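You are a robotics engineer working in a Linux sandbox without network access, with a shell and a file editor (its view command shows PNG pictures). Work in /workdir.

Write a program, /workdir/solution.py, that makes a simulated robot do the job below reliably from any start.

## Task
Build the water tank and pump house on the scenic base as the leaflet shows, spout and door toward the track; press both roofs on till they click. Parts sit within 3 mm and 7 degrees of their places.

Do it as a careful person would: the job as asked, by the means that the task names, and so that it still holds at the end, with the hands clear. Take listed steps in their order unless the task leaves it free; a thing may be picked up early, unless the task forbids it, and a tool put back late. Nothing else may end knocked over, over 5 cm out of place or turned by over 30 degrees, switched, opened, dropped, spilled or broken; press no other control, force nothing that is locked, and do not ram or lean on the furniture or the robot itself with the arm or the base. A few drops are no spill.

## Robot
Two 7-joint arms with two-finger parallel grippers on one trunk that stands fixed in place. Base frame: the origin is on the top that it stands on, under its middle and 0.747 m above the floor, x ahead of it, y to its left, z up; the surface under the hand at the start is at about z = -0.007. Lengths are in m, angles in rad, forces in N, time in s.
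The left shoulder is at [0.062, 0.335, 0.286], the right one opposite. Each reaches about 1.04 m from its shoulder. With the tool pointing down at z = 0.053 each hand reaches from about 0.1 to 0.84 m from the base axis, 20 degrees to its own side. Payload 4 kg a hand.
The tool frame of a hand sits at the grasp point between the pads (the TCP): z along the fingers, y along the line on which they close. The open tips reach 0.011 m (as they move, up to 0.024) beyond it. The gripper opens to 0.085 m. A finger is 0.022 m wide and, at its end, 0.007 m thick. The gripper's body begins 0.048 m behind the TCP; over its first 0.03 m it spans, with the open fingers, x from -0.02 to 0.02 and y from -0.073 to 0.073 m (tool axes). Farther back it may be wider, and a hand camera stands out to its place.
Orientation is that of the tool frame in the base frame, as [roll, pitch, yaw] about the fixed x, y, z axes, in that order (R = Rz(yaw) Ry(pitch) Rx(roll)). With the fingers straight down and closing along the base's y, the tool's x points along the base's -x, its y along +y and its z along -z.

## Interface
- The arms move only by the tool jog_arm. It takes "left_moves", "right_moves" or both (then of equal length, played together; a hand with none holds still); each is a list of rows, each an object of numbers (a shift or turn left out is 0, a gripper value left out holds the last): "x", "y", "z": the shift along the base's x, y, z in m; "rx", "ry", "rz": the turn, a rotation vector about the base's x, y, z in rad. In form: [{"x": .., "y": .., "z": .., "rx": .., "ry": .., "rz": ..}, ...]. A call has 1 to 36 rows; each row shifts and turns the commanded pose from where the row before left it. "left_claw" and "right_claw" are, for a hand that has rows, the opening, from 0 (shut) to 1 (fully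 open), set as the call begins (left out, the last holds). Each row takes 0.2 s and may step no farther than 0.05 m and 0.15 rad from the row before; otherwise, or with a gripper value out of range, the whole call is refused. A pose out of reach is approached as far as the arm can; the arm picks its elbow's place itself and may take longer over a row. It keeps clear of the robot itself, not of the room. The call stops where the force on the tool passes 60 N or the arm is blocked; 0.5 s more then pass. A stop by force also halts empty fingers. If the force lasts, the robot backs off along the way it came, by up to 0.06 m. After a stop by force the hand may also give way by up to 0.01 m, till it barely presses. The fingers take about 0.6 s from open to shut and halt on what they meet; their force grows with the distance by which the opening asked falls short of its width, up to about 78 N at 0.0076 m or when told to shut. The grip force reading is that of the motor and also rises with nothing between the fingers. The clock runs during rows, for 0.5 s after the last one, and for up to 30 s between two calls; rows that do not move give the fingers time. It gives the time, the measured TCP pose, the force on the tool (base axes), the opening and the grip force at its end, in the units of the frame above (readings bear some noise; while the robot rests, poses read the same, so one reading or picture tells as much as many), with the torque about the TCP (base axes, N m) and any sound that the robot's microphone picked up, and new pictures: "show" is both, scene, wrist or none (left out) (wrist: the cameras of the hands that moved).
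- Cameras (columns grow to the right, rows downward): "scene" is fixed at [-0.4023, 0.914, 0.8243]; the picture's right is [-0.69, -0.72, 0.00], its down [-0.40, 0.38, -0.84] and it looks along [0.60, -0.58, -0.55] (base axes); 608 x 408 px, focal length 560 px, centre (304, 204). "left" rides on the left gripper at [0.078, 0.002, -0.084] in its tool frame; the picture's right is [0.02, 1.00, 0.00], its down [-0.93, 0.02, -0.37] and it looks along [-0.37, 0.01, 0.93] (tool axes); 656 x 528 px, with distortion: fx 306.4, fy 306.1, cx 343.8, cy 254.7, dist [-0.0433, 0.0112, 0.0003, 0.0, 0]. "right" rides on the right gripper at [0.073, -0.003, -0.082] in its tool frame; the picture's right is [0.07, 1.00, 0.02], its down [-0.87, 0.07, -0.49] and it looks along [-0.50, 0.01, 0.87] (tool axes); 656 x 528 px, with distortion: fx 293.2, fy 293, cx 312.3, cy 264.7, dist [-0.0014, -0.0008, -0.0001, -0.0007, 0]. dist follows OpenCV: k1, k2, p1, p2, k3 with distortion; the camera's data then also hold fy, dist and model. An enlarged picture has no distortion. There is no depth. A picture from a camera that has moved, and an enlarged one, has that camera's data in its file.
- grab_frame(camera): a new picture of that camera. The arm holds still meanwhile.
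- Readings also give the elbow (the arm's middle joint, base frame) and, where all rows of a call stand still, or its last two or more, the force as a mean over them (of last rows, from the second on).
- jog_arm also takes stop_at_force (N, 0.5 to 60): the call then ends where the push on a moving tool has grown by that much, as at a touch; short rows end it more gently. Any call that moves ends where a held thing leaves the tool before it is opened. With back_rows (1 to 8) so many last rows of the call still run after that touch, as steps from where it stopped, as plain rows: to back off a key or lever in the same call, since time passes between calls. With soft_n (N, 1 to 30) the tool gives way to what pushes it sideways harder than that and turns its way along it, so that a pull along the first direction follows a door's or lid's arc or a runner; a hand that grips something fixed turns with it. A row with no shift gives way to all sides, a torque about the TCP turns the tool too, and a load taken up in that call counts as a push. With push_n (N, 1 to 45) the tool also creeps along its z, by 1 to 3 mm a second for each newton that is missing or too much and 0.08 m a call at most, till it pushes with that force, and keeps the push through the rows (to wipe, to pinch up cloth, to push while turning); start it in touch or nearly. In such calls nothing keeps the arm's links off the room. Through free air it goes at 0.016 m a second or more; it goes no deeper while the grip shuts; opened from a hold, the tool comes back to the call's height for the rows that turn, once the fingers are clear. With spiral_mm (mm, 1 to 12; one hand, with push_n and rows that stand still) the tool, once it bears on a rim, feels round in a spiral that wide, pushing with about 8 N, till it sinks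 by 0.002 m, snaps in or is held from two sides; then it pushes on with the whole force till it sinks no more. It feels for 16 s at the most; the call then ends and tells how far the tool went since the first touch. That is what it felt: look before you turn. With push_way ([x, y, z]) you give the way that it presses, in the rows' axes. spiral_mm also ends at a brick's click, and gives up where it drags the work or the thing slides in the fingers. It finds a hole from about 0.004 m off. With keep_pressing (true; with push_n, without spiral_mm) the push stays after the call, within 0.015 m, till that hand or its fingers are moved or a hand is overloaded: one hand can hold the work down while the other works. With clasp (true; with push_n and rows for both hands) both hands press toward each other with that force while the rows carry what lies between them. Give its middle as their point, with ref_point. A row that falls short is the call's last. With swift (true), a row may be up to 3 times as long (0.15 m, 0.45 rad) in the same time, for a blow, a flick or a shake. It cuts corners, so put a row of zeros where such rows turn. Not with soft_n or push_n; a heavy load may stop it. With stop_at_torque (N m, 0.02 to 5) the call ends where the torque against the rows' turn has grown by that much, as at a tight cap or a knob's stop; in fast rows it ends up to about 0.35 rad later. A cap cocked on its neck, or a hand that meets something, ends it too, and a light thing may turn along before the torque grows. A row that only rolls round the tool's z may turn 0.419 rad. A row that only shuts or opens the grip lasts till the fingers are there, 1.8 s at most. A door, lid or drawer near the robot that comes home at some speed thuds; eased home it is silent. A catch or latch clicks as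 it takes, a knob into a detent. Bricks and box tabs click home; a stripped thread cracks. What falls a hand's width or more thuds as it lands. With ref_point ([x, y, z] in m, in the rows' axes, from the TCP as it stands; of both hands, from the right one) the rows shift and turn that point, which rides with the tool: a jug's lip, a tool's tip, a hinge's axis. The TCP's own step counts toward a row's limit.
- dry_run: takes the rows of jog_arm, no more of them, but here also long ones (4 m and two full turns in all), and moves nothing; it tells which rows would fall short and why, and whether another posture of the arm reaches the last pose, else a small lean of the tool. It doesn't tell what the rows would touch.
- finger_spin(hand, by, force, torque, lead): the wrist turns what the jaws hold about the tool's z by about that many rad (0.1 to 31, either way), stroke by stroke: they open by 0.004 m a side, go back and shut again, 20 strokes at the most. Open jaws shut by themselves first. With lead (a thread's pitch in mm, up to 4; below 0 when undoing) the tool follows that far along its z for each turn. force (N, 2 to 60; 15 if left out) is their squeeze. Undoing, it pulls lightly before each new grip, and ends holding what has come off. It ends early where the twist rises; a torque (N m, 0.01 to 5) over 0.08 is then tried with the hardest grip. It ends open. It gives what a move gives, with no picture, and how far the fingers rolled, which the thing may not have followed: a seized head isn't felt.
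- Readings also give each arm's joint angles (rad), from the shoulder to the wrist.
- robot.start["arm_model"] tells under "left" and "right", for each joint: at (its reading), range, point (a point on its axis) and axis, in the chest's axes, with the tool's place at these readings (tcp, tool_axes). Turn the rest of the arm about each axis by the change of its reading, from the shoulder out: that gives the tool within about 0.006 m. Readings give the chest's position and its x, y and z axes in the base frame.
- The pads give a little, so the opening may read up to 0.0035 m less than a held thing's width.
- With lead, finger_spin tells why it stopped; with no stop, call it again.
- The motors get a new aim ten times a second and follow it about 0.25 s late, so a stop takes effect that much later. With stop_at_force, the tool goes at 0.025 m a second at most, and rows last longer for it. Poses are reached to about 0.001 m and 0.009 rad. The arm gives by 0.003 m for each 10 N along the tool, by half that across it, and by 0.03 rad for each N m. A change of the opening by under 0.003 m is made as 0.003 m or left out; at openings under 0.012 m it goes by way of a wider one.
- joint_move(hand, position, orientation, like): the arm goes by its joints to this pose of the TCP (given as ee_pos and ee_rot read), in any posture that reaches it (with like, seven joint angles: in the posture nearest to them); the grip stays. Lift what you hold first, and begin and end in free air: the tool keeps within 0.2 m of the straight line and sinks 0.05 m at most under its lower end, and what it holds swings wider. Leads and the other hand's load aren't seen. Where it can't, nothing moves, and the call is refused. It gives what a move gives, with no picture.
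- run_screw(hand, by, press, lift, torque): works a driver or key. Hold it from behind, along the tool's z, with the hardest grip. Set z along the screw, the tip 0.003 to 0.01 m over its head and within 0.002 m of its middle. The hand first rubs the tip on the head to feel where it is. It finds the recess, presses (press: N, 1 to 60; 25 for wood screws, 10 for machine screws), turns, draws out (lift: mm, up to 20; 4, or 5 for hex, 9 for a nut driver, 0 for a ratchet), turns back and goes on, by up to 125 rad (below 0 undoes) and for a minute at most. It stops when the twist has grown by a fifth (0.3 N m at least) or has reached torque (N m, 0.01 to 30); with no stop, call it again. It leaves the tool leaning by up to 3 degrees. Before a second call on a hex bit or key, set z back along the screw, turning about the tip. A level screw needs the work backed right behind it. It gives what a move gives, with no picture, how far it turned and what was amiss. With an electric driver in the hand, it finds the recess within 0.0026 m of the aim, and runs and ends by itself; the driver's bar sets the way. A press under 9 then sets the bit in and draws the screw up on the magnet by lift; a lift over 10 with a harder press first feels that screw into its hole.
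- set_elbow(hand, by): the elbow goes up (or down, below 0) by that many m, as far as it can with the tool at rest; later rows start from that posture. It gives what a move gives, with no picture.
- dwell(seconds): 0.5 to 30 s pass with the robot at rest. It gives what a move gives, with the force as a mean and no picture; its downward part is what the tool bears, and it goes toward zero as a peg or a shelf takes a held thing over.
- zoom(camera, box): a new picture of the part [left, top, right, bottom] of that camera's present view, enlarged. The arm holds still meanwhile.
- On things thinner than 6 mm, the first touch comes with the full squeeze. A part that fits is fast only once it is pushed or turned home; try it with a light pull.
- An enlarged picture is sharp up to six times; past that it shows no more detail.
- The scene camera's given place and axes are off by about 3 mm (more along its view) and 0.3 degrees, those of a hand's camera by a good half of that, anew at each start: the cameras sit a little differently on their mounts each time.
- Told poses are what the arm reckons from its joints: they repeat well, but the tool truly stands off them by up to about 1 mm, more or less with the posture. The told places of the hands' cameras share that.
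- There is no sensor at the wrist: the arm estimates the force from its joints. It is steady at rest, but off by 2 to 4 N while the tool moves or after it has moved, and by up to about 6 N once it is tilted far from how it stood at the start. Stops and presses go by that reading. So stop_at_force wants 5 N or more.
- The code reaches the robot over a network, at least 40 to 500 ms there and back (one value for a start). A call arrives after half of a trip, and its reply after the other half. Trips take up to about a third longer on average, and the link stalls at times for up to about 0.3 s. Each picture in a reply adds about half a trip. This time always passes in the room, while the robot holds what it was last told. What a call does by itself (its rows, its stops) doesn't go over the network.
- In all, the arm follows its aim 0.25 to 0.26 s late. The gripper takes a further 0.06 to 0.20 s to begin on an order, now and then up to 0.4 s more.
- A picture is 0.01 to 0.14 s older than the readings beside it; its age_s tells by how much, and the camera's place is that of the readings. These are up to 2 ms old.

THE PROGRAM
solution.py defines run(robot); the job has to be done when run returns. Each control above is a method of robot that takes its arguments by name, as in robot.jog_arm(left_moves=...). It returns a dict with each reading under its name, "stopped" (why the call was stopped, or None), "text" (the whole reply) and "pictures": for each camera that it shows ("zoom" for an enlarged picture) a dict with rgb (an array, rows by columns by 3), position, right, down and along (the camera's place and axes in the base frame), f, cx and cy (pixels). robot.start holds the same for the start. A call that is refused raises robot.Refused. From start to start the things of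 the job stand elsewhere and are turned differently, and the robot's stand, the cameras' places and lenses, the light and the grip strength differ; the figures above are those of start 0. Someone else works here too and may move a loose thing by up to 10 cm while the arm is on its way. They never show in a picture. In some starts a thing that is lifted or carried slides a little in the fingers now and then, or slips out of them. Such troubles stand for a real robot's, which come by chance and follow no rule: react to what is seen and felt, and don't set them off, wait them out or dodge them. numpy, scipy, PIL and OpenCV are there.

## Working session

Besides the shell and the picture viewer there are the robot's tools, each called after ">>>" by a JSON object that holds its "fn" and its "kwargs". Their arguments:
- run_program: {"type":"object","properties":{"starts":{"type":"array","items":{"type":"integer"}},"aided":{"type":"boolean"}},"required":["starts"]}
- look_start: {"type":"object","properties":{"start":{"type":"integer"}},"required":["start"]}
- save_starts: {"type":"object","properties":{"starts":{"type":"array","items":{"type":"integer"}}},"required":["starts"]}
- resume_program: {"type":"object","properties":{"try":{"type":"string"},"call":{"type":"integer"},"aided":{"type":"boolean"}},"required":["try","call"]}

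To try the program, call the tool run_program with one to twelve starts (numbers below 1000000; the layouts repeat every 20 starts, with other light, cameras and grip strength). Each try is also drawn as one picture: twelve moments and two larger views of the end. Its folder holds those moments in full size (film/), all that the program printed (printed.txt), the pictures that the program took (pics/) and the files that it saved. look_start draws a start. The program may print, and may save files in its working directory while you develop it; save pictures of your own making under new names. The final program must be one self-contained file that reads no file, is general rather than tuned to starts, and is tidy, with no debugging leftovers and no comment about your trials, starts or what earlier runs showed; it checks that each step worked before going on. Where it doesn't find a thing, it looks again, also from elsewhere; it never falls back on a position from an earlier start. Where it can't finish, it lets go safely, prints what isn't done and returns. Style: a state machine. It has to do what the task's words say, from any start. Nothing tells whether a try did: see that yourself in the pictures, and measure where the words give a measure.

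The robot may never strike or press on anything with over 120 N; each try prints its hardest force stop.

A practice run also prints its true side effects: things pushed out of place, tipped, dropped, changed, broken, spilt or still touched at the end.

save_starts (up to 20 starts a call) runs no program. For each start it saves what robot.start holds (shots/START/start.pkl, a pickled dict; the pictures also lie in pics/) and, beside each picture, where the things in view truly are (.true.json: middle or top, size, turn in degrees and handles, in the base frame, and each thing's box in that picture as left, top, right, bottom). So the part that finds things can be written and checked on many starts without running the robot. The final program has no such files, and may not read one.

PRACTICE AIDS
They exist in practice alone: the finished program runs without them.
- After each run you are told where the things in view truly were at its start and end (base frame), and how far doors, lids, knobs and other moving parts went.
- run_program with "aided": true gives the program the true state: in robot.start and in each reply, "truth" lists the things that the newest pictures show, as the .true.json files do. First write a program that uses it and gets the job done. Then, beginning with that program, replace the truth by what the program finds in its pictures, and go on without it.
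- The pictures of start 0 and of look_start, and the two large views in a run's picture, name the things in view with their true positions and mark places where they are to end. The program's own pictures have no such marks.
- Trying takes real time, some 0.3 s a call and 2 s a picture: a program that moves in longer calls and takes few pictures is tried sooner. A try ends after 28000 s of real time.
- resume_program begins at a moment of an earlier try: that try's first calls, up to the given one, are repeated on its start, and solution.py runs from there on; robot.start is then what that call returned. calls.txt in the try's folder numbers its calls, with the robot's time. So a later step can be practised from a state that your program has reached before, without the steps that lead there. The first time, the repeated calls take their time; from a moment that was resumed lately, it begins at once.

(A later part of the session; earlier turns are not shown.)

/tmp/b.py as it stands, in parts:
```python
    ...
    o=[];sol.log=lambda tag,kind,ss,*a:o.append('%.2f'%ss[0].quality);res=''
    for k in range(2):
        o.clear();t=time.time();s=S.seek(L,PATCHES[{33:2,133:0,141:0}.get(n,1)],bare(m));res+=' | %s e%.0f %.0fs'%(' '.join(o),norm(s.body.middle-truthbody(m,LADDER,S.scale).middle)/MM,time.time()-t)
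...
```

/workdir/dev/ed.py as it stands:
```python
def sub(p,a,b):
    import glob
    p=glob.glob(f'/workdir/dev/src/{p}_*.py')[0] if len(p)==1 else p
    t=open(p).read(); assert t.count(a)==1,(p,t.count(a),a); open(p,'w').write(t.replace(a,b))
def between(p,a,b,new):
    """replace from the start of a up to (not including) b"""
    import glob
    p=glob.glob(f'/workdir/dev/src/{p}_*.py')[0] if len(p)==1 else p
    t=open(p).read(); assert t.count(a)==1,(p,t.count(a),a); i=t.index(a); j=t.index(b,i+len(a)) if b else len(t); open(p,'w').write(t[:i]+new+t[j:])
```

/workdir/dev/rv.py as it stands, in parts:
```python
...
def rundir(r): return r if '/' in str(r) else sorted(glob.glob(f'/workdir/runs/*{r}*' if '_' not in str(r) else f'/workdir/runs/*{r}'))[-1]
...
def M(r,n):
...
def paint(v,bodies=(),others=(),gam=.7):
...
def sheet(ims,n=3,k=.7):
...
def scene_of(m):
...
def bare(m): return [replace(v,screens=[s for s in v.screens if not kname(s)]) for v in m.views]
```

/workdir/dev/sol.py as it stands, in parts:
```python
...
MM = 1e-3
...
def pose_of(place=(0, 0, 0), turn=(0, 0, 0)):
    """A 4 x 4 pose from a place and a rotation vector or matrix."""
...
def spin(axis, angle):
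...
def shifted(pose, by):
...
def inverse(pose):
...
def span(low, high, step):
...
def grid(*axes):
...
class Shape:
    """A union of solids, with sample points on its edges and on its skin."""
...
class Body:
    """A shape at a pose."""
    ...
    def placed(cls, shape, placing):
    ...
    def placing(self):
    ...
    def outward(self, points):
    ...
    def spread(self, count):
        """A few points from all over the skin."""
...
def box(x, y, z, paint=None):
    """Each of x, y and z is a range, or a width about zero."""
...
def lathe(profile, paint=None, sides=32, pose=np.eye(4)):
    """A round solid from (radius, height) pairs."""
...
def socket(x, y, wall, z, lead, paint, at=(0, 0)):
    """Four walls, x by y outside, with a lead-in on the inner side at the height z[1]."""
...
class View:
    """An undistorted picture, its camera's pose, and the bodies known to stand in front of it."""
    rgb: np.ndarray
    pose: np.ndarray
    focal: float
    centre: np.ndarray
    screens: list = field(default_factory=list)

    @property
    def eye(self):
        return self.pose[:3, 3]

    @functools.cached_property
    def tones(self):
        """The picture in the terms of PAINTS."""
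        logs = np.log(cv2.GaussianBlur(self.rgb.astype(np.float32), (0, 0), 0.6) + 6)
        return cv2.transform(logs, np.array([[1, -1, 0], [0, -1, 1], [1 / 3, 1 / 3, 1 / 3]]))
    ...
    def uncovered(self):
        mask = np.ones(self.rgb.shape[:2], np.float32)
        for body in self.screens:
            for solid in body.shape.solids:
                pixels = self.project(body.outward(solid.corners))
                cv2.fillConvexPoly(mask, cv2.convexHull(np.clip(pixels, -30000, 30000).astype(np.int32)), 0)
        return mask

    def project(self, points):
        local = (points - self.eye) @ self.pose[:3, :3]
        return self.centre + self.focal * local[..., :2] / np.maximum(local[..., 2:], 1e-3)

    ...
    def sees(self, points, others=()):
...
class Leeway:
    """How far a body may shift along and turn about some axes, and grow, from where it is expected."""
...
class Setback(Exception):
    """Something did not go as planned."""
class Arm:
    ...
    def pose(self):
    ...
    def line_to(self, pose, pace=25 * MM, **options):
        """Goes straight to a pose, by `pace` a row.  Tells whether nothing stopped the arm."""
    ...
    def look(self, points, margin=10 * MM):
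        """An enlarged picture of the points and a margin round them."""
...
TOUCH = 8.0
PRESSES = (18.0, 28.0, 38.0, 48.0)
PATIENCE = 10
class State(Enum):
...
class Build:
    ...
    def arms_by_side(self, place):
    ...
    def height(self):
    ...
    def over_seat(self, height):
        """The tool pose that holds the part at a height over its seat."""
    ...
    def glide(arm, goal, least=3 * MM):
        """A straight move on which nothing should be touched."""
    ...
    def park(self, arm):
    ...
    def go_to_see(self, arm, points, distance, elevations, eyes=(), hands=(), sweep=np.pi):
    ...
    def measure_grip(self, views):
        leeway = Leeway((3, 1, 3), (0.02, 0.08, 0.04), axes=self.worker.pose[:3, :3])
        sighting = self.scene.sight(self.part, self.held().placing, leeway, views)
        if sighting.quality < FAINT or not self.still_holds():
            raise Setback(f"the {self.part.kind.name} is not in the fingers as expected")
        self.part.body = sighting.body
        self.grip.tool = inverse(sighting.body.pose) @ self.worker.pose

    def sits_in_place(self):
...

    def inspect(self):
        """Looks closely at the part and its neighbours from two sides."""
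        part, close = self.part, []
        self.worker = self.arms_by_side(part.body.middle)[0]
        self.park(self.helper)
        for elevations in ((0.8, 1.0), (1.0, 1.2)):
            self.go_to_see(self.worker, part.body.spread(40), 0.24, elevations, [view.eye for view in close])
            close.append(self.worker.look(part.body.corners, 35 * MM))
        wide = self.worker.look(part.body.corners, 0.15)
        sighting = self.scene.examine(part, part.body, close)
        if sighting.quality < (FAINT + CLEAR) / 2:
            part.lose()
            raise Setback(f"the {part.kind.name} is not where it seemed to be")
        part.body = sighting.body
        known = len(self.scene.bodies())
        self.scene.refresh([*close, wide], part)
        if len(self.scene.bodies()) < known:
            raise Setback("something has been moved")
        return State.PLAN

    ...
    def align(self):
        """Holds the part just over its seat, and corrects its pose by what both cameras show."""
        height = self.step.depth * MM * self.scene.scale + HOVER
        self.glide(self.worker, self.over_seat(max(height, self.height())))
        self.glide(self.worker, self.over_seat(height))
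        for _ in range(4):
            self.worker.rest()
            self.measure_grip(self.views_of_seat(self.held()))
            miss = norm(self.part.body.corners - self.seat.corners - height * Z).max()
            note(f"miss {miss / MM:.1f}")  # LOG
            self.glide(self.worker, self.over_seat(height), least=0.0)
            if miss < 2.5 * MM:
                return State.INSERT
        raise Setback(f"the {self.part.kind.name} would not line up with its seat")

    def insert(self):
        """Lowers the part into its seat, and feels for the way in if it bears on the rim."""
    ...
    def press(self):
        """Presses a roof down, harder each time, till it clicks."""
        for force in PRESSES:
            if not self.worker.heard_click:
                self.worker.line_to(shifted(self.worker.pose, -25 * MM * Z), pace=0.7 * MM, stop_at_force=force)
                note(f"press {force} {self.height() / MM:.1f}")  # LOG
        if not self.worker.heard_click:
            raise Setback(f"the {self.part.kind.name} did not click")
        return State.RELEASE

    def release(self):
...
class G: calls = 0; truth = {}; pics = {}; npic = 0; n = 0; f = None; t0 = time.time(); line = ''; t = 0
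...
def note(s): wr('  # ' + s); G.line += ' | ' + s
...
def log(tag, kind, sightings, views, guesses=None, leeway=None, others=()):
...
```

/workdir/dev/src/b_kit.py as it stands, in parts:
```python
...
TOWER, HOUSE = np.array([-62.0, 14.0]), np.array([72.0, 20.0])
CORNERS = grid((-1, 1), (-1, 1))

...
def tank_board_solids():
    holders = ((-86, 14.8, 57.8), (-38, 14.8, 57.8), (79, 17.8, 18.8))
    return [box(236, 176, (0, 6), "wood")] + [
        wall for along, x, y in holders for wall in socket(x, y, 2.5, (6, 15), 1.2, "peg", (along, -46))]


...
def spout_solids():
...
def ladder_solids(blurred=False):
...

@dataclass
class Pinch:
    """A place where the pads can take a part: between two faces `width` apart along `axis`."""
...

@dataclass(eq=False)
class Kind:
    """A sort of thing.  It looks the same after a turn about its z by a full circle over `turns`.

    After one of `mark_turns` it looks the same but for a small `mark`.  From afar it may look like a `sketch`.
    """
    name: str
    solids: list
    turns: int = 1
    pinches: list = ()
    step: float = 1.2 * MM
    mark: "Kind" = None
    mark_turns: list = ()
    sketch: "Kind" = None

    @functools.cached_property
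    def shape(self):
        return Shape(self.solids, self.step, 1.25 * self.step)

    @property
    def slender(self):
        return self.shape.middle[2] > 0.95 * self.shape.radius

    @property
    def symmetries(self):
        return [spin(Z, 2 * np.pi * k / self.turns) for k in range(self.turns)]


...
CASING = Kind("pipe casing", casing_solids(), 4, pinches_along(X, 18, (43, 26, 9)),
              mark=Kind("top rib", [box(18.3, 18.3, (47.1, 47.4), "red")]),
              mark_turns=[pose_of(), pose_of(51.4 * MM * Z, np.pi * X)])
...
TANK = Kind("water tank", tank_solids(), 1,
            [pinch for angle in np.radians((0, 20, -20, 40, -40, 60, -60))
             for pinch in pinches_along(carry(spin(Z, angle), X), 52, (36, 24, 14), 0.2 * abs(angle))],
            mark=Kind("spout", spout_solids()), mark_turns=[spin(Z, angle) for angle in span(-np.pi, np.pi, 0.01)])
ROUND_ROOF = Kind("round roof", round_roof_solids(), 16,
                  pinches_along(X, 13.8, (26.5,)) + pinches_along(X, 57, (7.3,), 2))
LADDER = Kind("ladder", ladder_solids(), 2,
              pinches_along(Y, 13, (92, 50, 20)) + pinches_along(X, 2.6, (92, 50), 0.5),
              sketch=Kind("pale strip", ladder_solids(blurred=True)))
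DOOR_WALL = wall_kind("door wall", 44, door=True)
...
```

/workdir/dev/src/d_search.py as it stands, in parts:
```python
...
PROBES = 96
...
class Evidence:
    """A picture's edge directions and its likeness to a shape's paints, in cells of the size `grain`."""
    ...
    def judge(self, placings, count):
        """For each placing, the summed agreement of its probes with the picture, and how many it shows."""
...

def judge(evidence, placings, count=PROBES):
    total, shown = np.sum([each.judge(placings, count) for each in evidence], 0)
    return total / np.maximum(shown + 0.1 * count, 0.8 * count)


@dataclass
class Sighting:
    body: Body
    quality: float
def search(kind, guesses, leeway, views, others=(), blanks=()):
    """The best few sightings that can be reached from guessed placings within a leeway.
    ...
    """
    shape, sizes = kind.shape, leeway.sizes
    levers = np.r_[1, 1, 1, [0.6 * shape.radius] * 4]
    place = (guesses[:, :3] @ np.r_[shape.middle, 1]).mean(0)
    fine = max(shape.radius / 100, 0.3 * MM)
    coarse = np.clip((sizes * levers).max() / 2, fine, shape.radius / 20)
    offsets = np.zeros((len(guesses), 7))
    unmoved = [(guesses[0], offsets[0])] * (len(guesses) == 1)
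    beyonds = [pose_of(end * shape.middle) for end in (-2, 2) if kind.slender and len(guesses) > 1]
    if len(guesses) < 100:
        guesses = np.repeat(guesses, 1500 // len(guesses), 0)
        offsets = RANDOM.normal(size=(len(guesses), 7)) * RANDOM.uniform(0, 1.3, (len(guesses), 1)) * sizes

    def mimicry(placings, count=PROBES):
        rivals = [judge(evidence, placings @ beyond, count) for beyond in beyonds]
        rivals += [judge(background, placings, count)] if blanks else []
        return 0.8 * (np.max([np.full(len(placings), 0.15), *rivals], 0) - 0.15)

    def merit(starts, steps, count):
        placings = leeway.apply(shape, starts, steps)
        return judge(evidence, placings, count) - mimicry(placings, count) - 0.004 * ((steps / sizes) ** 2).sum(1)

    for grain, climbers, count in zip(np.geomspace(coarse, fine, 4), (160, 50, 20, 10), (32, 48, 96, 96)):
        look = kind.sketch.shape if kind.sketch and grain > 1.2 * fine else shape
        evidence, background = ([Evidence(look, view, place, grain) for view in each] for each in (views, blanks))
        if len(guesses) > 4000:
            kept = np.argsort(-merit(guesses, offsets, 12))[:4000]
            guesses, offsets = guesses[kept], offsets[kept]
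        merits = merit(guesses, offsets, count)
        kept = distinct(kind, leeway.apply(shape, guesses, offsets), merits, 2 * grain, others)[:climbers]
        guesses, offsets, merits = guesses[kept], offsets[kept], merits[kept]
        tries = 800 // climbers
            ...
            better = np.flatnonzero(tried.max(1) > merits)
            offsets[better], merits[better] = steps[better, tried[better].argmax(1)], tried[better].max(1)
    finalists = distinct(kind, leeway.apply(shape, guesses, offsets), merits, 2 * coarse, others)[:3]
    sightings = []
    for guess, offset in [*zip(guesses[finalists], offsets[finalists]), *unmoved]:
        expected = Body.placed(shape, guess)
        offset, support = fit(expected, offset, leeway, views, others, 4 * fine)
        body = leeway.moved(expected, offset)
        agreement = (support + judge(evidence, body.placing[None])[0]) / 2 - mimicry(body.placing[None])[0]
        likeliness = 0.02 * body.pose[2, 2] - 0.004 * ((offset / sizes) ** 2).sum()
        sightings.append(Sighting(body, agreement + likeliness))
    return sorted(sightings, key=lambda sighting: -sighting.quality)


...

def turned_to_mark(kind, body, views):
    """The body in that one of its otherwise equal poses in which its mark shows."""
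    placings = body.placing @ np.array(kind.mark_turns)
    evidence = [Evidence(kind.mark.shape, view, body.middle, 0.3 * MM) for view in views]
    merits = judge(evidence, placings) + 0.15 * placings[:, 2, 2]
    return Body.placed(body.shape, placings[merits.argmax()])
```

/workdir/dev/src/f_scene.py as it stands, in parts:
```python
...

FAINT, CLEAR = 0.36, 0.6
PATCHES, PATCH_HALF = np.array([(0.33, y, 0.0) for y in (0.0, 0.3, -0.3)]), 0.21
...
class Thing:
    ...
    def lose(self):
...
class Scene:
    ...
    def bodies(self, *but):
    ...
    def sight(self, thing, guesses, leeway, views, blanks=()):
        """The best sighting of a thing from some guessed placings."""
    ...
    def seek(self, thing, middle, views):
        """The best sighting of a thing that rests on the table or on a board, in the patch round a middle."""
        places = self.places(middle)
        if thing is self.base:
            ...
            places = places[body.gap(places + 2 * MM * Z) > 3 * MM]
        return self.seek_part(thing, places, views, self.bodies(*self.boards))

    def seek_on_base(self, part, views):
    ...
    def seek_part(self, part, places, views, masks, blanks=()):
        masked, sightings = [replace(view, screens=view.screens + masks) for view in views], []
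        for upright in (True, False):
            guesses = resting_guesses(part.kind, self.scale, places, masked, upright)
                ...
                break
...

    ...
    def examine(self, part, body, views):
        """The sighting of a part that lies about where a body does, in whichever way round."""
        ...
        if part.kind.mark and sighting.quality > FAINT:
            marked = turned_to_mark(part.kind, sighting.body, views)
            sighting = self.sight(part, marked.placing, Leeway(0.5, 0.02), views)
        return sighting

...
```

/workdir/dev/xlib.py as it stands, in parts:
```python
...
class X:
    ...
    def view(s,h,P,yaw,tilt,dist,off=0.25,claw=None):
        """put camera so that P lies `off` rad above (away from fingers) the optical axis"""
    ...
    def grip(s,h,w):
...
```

```bash
cd /workdir/dev && cat > /tmp/b2.py <<'E'
import sys; sys.path.insert(0,'/workdir/dev')
from rv import *
ims=[]
for r,n in (('010_start3',33),('010_start3',133),('010_start1',141)):
    m=M(r,n);S=scene_of(m);G.truth=m.truth;L=next(t for t in S.parts if t.kind is LADDER)
    s=S.seek(L,PATCHES[{33:2,133:0,141:0}.get(n,1)],bare(m))
    vs=sorted(bare(m),key=lambda v:-v.sees(s.body.spread(20),m.others).mean());print(s.quality,[round(v.sees(s.body.spread(20),m.others).mean(),1).item() for v in vs])
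    ims+=[paint(v,[s.body],m.others) for v in vs[:1]]
sheet(ims,3,.7)
E
python /tmp/b2.py
```

```text
0.47912189981159353 [0.8, 0.4, 0.4, 0.4, 0.2, 0.1, 0.0, 0.0]
0.5147866065535327 [0.2, 0.0, 0.0, 0.0, 0.0, 0.0, 0.0, 0.0]
0.5677028762650177 [0.6, 0.6, 0.2, 0.2, 0.0, 0.0, 0.0, 0.0]
```

View /tmp/o.png

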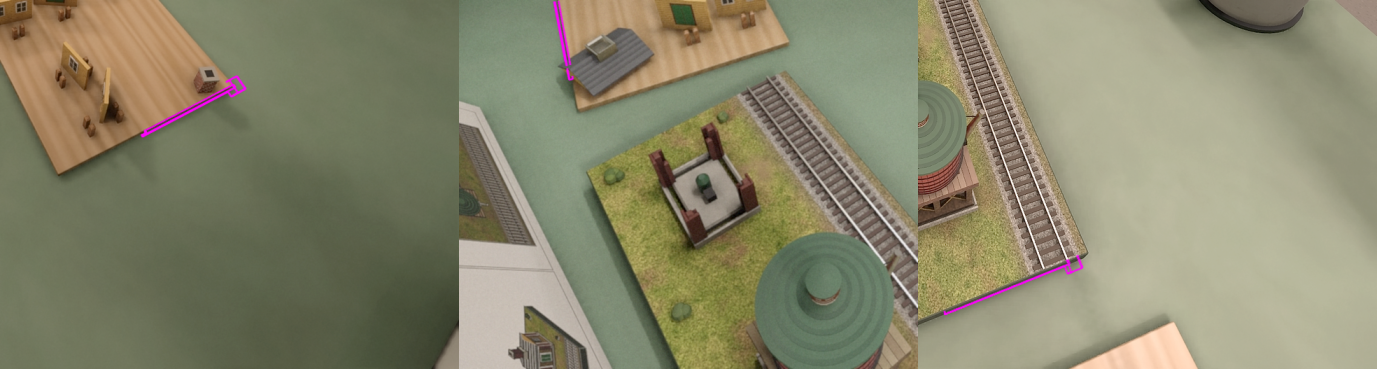

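```bash
cd /workdir/dev && python - <<'E'
from ed import *
sub('c','''    """An undistorted picture, its camera's pose, and the bodies known to stand in front of it."""
''','''    """An undistorted picture and its camera's pose.

    Nothing is looked for behind the bodies in `screens`, nor along the slabs of those in `rims`.
    """
''')
sub('c','''    screens: list = field(default_factory=list)
''','''    screens: list = field(default_factory=list)
    rims: list = field(default_factory=list)
''')
between('c','''        mask = np.ones(self.rgb.shape[:2], np.float32)''','''    def project(''','''        def hull(body, solid):
            pixels = self.project(body.outward(solid.corners))
            return cv2.convexHull(np.clip(pixels, -30000, 30000).astype(np.int32))

        mask = np.ones(self.rgb.shape[:2], np.float32)
        for body in self.screens:
            for solid in body.shape.solids:
                cv2.fillConvexPoly(mask, hull(body, solid), 0)
        for body in self.rims:
            cv2.polylines(mask, [hull(body, body.shape.solids[0])], True, 0, 18)
        return mask

''')
between('d','def judge(evidence','@dataclass\nclass Sighting','''def judge(evidence, placings, count=PROBES):
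    """How well each placing agrees with the pictures, and how far they show enough of it to tell."""
    total, shown = np.sum([each.judge(placings, count) for each in evidence], 0)
    enough = np.minimum(shown / (0.7 * count * np.sqrt(len(evidence))), 1)
    return enough * total / (shown + 0.1 * count), enough


''')
sub('d','judge(evidence, placings @ beyond, count)','judge(evidence, placings @ beyond, count)[0]')
sub('d','judge(background, placings, count)','judge(background, placings, count)[0]')
sub('d','''        return judge(evidence, placings, count) - mimicry(placings, count) - 0.004 * ((steps / sizes) ** 2).sum(1)
''','''        agreement = judge(evidence, placings, count)[0] - mimicry(placings, count)
        return agreement - 0.004 * ((steps / sizes) ** 2).sum(1)
''')
sub('d','''        agreement = (support + judge(evidence, body.placing[None])[0]) / 2 - mimicry(body.placing[None])[0]
''','''        (likeness,), (enough,) = judge(evidence, body.placing[None])
        agreement = (enough * support + likeness) / 2 - mimicry(body.placing[None])[0]
''')
sub('d','merits = judge(evidence, placings) +','merits = judge(evidence, placings)[0] +')
sub('f','''        masked, sightings = [replace(view, screens=view.screens + masks) for view in views], []
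''','''        masked = [replace(view, screens=view.screens + masks, rims=self.bodies(*self.parts)) for view in views]
        sightings = []
''')
sub('f','''        return self.seek_part(thing, places, views, self.bodies(*self.boards))
''','''        if thing.kind is LADDER and self.boards[0].body:
            in_holder = self.boards[0].body.placing @ pose_of(LADDER_HOLDER * MM)
            if (sighting := self.sight(thing, in_holder, Leeway(1, 0.02), views)).quality > FAIR:
                return Sighting(sighting.body, 1.0)
        return self.seek_part(thing, places, views, self.bodies(*self.boards))
''')
sub('f','FAINT, CLEAR = 0.36, 0.6','FAINT, FAIR, CLEAR = 0.36, 0.48, 0.6')
sub('h','(FAINT + CLEAR) / 2','FAIR')
sub('b','''CORNERS = grid(''','''LADDER_HOLDER = np.array([79.0, -46.0, 6.0])
CORNERS = grid(''')
sub('b','((-86, 14.8, 57.8), (-38, 14.8, 57.8), (79, 17.8, 18.8))','(((-86, -46), 14.8, 57.8), ((-38, -46), 14.8, 57.8), (LADDER_HOLDER[:2], 17.8, 18.8))')
sub('b','wall for along, x, y in holders for wall in socket(x, y, 2.5, (6, 15), 1.2, "peg", (along, -46))]','wall for at, x, y in holders for wall in socket(x, y, 2.5, (6, 15), 1.2, "peg", at)]')
E
python build.py; sed -i 's/for k in range(2):/for k in range(2):\n        sol.FAIR=(.48,9)[k]/' /tmp/b.py; python /tmp/b.py
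```

```text
2013 lines
008_start1 22  | 0.62 e0 3s | 0.62 0.64 0.64 e0 8s
009_start1 23  | 0.61 e0 3s | 0.61 0.63 0.63 e0 9s
009_start2 30  | 0.63 e2 3s | 0.63 0.69 0.56 0.69 0.56 e4 13s
010_start1 27  | 0.59 e2 3s | 0.59 0.62 0.62 e2 8s
010_start1 136  | 0.57 e1 3s | 0.57 0.48 0.38 0.36 e239 10s
010_start1 147  | 0.66 e0 2s | 0.66 0.66 0.67 e0 5s
010_start1 150  | 0.59 e2 3s | 0.59 0.62 0.62 e2 8s
010_start3 27  | 0.59 e2 2s | 0.59 0.61 0.61 e2 7s
010_start3 136  | 0.63 e1 2s | 0.63 0.65 0.65 e1 6s
010_start3 33  | 0.02 0.29 0.32 e582 6s | 0.02 0.31 0.32 e582 6s
010_start3 133  | 0.58 e1 2s | 0.58 0.37 0.40 0.32 e272 7s
010_start1 141  | 0.02 0.38 0.37 0.50 0.50 e102 8s | 0.02 0.30 0.44 0.50 e101 6s
```

```bash
cd /workdir/dev && python - <<'E'
from ed import *
sub('d','for end in (-2, 2) if kind.slender and len(guesses) > 1]','for end in (-2.1, 2.1) if kind.slender and len(guesses) >= 100]')
E
python build.py; cat > /tmp/d.py <<'E'
import sys,re; sys.path.insert(0,'/workdir/dev')
from rv import *
barrel=Shape([lathe([(27,4),(27,48.5)])],5*MM,5*MM)
T=np.array(TANK.mark_turns);ang=np.degrees(span(-np.pi,np.pi,.01))
for r in ('009_start1','009_start2','010_start3','010_start4'):
  for l in open(rundir(r)+'/log.txt'):
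    if 'sight water tank' in l and 'g1 ' in l:
        n=int(l.split()[0][1:]);m=M(r,n);b=m.found[0].body;e=float(re.search(r'yaw (\S+)',l)[1]);o=''
        if len(m.views)==1: continue
        for mask in (0,1):
            vs=[replace(v,screens=v.screens+[Body(barrel,b.pose,b.scale)]*mask) for v in m.views]
            ev=[Evidence(TANK.mark.shape,v,b.middle,.3*MM) for v in vs];q,en=judge(ev,b.placing@T)
            d=abs((ang+e+180)%360-180);o+=' | true %.2f (%.1f) at %.0f false %.2f'%(q[d<8].max(),en[d.argmin()],d[q.argmax()],q[d>15].max())
        print(r,n,len(m.views),o)
E
python /tmp/d.py
```

```text
2013 lines
009_start1 9 8  | true 0.31 (1.0) at 0 false 0.18 | true 0.46 (1.0) at 0 false 0.29
009_start1 48 2  | true 0.26 (1.0) at 2 false 0.22 | true 0.39 (1.0) at 1 false 0.34
009_start1 97 2  | true 0.42 (1.0) at 1 false 0.24 | true 0.57 (1.0) at 1 false 0.21
009_start1 103 2  | true 0.23 (1.0) at 102 false 0.29 | true 0.39 (1.0) at 20 false 0.45
009_start1 106 2  | true 0.38 (1.0) at 0 false 0.29 | true 0.73 (1.0) at 0 false 0.58
009_start1 109 2  | true 0.38 (1.0) at 1 false 0.30 | true 0.72 (1.0) at 1 false 0.58
009_start1 112 2  | true 0.41 (1.0) at 0 false 0.27 | true 0.69 (1.0) at 0 false 0.46
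009_start2 9 8  | true 0.28 (1.0) at 1 false 0.25 | true 0.35 (1.0) at 1 false 0.25
009_start2 108 2  | true 0.44 (1.0) at 2 false 0.24 | true 0.51 (1.0) at 2 false 0.29
009_start2 117 2  | true 0.24 (1.0) at 115 false 0.31 | true 0.40 (1.0) at 15 false 0.45
009_start2 120 2  | true 0.36 (1.0) at 1 false 0.33 | true 0.68 (1.0) at 1 false 0.59
009_start2 123 2  | true 0.37 (1.0) at 0 false 0.30 | true 0.69 (1.0) at 1 false 0.57
009_start2 126 2  | true 0.40 (1.0) at 0 false 0.28 | true 0.71 (1.0) at 0 false 0.53
010_start3 9 8  | true 0.39 (1.0) at 0 false 0.21 | true 0.57 (1.0) at 0 false 0.20
010_start3 95 2  | true 0.53 (1.0) at 0 false 0.22 | true 0.67 (1.0) at 0 false 0.22
010_start3 100 2  | true 0.26 (1.0) at 103 false 0.30 | true 0.42 (1.0) at 17 false 0.46
010_start3 103 2  | true 0.39 (1.0) at 1 false 0.32 | true 0.71 (1.0) at 2 false 0.58
010_start3 106 2  | true 0.43 (1.0) at 0 false 0.29 | true 0.73 (1.0) at 0 false 0.50
010_start4 9 8  | true 0.34 (1.0) at 1 false 0.20 | true 0.53 (1.0) at 1 false 0.25
010_start4 87 2  | true 0.26 (1.0) at 0 false 0.22 | true 0.60 (1.0) at 0 false 0.16
010_start4 93 2  | true 0.58 (1.0) at 1 false 0.32 | true 0.59 (1.0) at 1 false 0.35
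010_start4 96 2  | true 0.59 (1.0) at 0 false 0.34 | true 0.59 (1.0) at 0 false 0.35
010_start4 98 2  | true 0.57 (1.0) at 0 false 0.33 | true 0.60 (1.0) at 0 false 0.38
010_start4 101 2  | true 0.55 (1.0) at 1 false 0.34 | true 0.55 (1.0) at 1 false 0.33
010_start4 103 2  | true 0.56 (1.0) at 0 false 0.31 | true 0.58 (1.0) at 0 false 0.32
010_start4 106 2  | true 0.56 (1.0) at 0 false 0.30 | true 0.58 (1.0) at 0 false 0.29
010_start4 108 2  | true 0.45 (1.0) at 0 false 0.28 | true 0.58 (1.0) at 0 false 0.33
010_start4 111 2  | true 0.50 (1.0) at 1 false 0.30 | true 0.59 (1.0) at 1 false 0.31
```

```bash
cd /workdir/dev && python - <<'E'
from ed import *
between('b','''@dataclass(eq=False)
class Kind:''','    @functools.cached_property','''@dataclass
class Mark:
    """A small feature by which alone a part's poses after some `turns` differ.

    It is sought beside the part's `bulk`, if one is given, and should show with the quality `needed`.
    """
    shape: Shape
    turns: list
    bulk: Shape = None
    needed: float = -np.inf


@dataclass(eq=False)
class Kind:
    """A sort of thing.  It looks the same after a turn about its z by a full circle over `turns`.

    From afar it may look like a `sketch`.
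    """
    name: str
    solids: list
    turns: int = 1
    pinches: list = ()
    step: float = 1.2 * MM
    mark: Mark = None
    sketch: Shape = None

''')
sub('b','sketch=Kind("pale strip", ladder_solids(blurred=True)))','sketch=Shape(ladder_solids(blurred=True)))')
sub('d','kind.sketch.shape if','kind.sketch if')
between('b','              mark=Kind("top rib"','FRAME = ','''              mark=Mark(Shape([box(18.3, 18.3, (47.1, 47.4), "red")]), [pose_of(), pose_of(51.4 * MM * Z, np.pi * X)]))
''')
between('b','            mark=Kind("spout"','ROUND_ROOF = ','''            mark=Mark(Shape(spout_solids()), [spin(Z, angle) for angle in span(0, 2 * np.pi, 0.01)],
                      Shape([lathe([(27, 4), (27, 48.5)])], 5 * MM, 5 * MM), 0.45))
''')
between('d','def turned_to_mark',None,'''def turned_to_mark(mark, body, views, loyalty=0.0):
    """A sighting of the body in that one of its otherwise equal poses in which its mark shows best."""
    if not mark:
        return Sighting(body, 1.0)
    bulk = [replace(body, shape=mark.bulk)] if mark.bulk else []
    evidence = [Evidence(mark.shape, replace(view, screens=view.screens + bulk), body.middle, 0.3 * MM)
                for view in views]
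    placings = body.placing @ np.array(mark.turns)
    merits = judge(evidence, placings)[0]
    best = np.argmax(merits + 0.15 * placings[:, 2, 2] + loyalty * (np.arange(len(merits)) == 0))
    return Sighting(Body.placed(body.shape, placings[best]), merits[best])
''')
sub('f','''            marked = turned_to_mark(part.kind, sighting.body, views)
''','''            marked = turned_to_mark(part.kind.mark, sighting.body, views).body
''')
sub('h','''        self.part.body = sighting.body
        self.grip.tool = inverse(sighting.body.pose) @ self.worker.pose
''','''        self.part.body = turned_to_mark(self.part.kind.mark, sighting.body, views, loyalty=0.15).body
        self.grip.tool = inverse(self.part.body.pose) @ self.worker.pose
''')
between('h','    def inspect(self):','        known = len(','''    def inspect(self):
        """Looks closely at the part and its neighbours from two sides, or more till its mark shows."""
        part, mark, close = self.part, self.part.kind.mark, []
        self.worker = self.arms_by_side(part.body.middle)[0]
        self.park(self.helper)
        for elevations in ((0.8, 1.0), (1.0, 1.2), (1.2, 1.4), (1.0, 1.2)):
            self.go_to_see(self.worker, part.body.spread(40), 0.24, elevations, [view.eye for view in close])
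            close.append(self.worker.look(part.body.corners, 35 * MM))
            if len(close) > 1:
                sighting = self.scene.examine(part, part.body, close)
                if sighting.quality < FAIR:
                    part.lose()
                    raise Setback(f"the {part.kind.name} is not where it seemed to be")
                part.body = sighting.body
                if not mark or turned_to_mark(mark, part.body, close).quality > mark.needed:
                    break
        wide = self.worker.look(part.body.corners, 0.15)
''')
sub('h','''            self.glide(self.worker, self.over_seat(height), least=0.0)
''','''            if miss > 12 * MM:
                break
            self.glide(self.worker, self.over_seat(height), least=0.0)
''')
sub('h','''        for force in PRESSES:
            if not self.worker.heard_click:
                self.worker.line_to(shifted(self.worker.pose, -25 * MM * Z), pace=0.7 * MM, stop_at_force=force)
                note(f"press {force} {self.height() / MM:.1f}")  # LOG
        if not self.worker.heard_click:
            raise Setback(f"the {self.part.kind.name} did not click")
        return State.RELEASE
''','''        for force in PRESSES:
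            self.worker.line_to(shifted(self.worker.pose, -25 * MM * Z), pace=0.7 * MM, stop_at_force=force)
            note(f"press {force} {self.height() / MM:.1f}")  # LOG
            if self.worker.heard_click:
                return State.RELEASE
        raise Setback(f"the {self.part.kind.name} did not click")
''')
sub('h','PRESSES = (18.0, 28.0, 38.0, 48.0)','PRESSES = (15.0, 25.0, 35.0, 48.0)')
E
python build.py setbacks=4; grep -n "round roof" ../runs/010_start3/log.txt | sed -n 1,40p | cut -c1-160 | grep -v "^[0-9]*:[A-Z]"; grep -A12 "^CHECK.*round roof" ../runs/010_start3/log.txt | cut -c1-160; python rv.py 010_start3 $(grep -A4 "^CHECK.*round roof" ../runs/010_start3/log.txt | grep -o " m[0-9]* reg" | cut -d' ' -f2) k.6
```

```text
2034 lines
32:  m14 sight round roof g30000 p12+8 q=0.87  err [-0.9 -1.4 -2.3] yaw -5.7 tilt 0/0
33:  m15 sight round roof g24 p12+8 q=0.88  err [-0.9 -1.4 -2.3] yaw -5.9 tilt 0/0
114:  m57 sight round roof g1 p40+1 q=0.84 0.83 moved [ 0.9 -0.3  1.5] [-0.  -0.  -0.5] err [-0.1 -1.7 -0.9] yaw -6.5 tilt 0/0
256:  m97 sight round roof g1 p72+1 q=0.86 0.86 0.25 moved [-0.4 -0.1  0.7] [-0.   0.  -0.1] err [-0.5 -0.8 -0.2] yaw -7.5 tilt 0/0
299:  m107 sight round roof g24 p80+2 q=0.84  err [-0.  -0.1 -1.1] yaw -8.3 tilt 1/0
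305:  m109 sight round roof g1 p83+1 q=0.04 0.04 0.03 moved [ 0.1 -0.   0. ] [-0. -0. -0.] err [ 33.1 -65.1  -1.1] yaw -10.3 tilt 1/0
312:  m110 sight round roof g24 p84+2 q=0.05 0.04 0.04  err [ 32.2 -67.5  -2.3] yaw -9.7 tilt 176/0
318:  m111 sight round roof g30000 p87+8 q=0.88 0.86  err [-0.2 -1.3 -0.5] yaw 3.0 tilt 0/0
319:  m112 sight round roof g24 p87+8 q=0.89 0.89  err [-0.2 -1.3 -0.5] yaw 3.2 tilt 0/0
324:  m113 sight round roof g24 p95+2 q=0.84  err [-0.3 -0.7 -0.9] yaw 4.6 tilt 1/0
330:  m115 sight round roof g1 p98+1 q=0.82 0.82 moved [ 0.1 -0.3  1.3] [ 0.5  0.3 -0. ] err [-0.1 -1.   0.4] yaw 4.5 tilt 0/0
341:  m117 sight round roof g1 p99+2 q=0.79 0.79 moved [-0.6 -0.  -0.1] [-0.4 -0.   0.4] err [-0.5 -0.3  1.1] yaw 4.6 tilt 1/1
346:  m120 sight round roof g1 p101+2 q=0.71 0.71 0.71 moved [ 0.6 -0.2  1. ] [-0.6 -0.3  0.4] err [ 0.3 -1.2  1.9] yaw 5.4 tilt 1/0
351:  m123 sight round roof g1 p103+2 q=0.67 0.65 moved [-0.  -0.5  0.3] [-0.3 -0.  -0.7] err [ 0.4 -1.2  1.9] yaw 4.3 tilt 0/1
365:  m126 sight round roof g1 p105+2 q=0.64 0.64 0.53 0.44 moved [ 1.2 -2.2 -1.3] [-0.2  0.  -1.1] err [-0.1 -1.   0.8] yaw 3.0 tilt 0/0
373:  m129 sight round roof g1 p107+2 q=0.80 0.80 moved [ 0.   0.2 -0.5] [0.2 0.2 0.3] err [-1.9  1.5  1.8] yaw 4.4 tilt 0/0
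CHECK call 316 t=567 real=696 round roof
    317 jog l  left_claw=0.59 -> [390.1  86.7 203.8] F[-2.  -3.1 -0.7] w50.4 g0   
  m124 register water tank g1 p105+1 q=0.51 moved [-1.5  2.5 -0. ] [-0.  0. -0.] err [-0.5  1.4  2.8] yaw -1.4 tilt 0/0
  m125 register water tank g1 p106+1 q=0.62 moved [-1.1  0.2  0.7] [-0. -0. -0.] err [-0.2 -0.9  3.6] yaw -1.4 tilt 0/0
  m126 sight round roof g1 p105+2 q=0.64 0.64 0.53 0.44 moved [ 1.2 -2.2 -1.3] [-0.2  0.  -1.1] err [-0.1 -1.   0.8] yaw 3.0 tilt 0/0
  # check q0.64 [ 1.2 -2.2 -1.3] 1.2
SUM round roof | l c0.2 w14+12 z20 o0 t0 | l c0.1 w14+12 z20 o0 t0 | miss 3.2 | miss 0.7 | short -0.1 | check q0.64 [ 1.2 -2.2 -1.3] 1.2
    321 jog l  left_claw=1.00 -> [390.2  86.7 203.8] F[-2.  -3.2 -0.8] w85.3 g0   
    322 joi l   -> [332.7 136.8 274.1] F[-1.6 -2.3  0.6] w85.3 g0   
    324 joi r   -> [363.7  -3.  275.9] F[ 0.2 -1.5 -2.7] w85.3 g0   
  m127 register water tank g1 p107+1 q=0.62 moved [-0.6  0.1  0.2] [-0.  0.  0.] err [-1.1  1.5  3. ] yaw -1.4 tilt 0/0
  m128 register water tank g1 p108+1 q=0.58 moved [ 0.9 -1.7 -1. ] [ 0.  0. -0.] err [ 0.4 -0.3  1.9] yaw -1.4 tilt 0/0
  m129 sight round roof g1 p107+2 q=0.80 0.80 moved [ 0.   0.2 -0.5] [0.2 0.2 0.3] err [-1.9  1.5  1.8] yaw 4.4 tilt 0/0
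```

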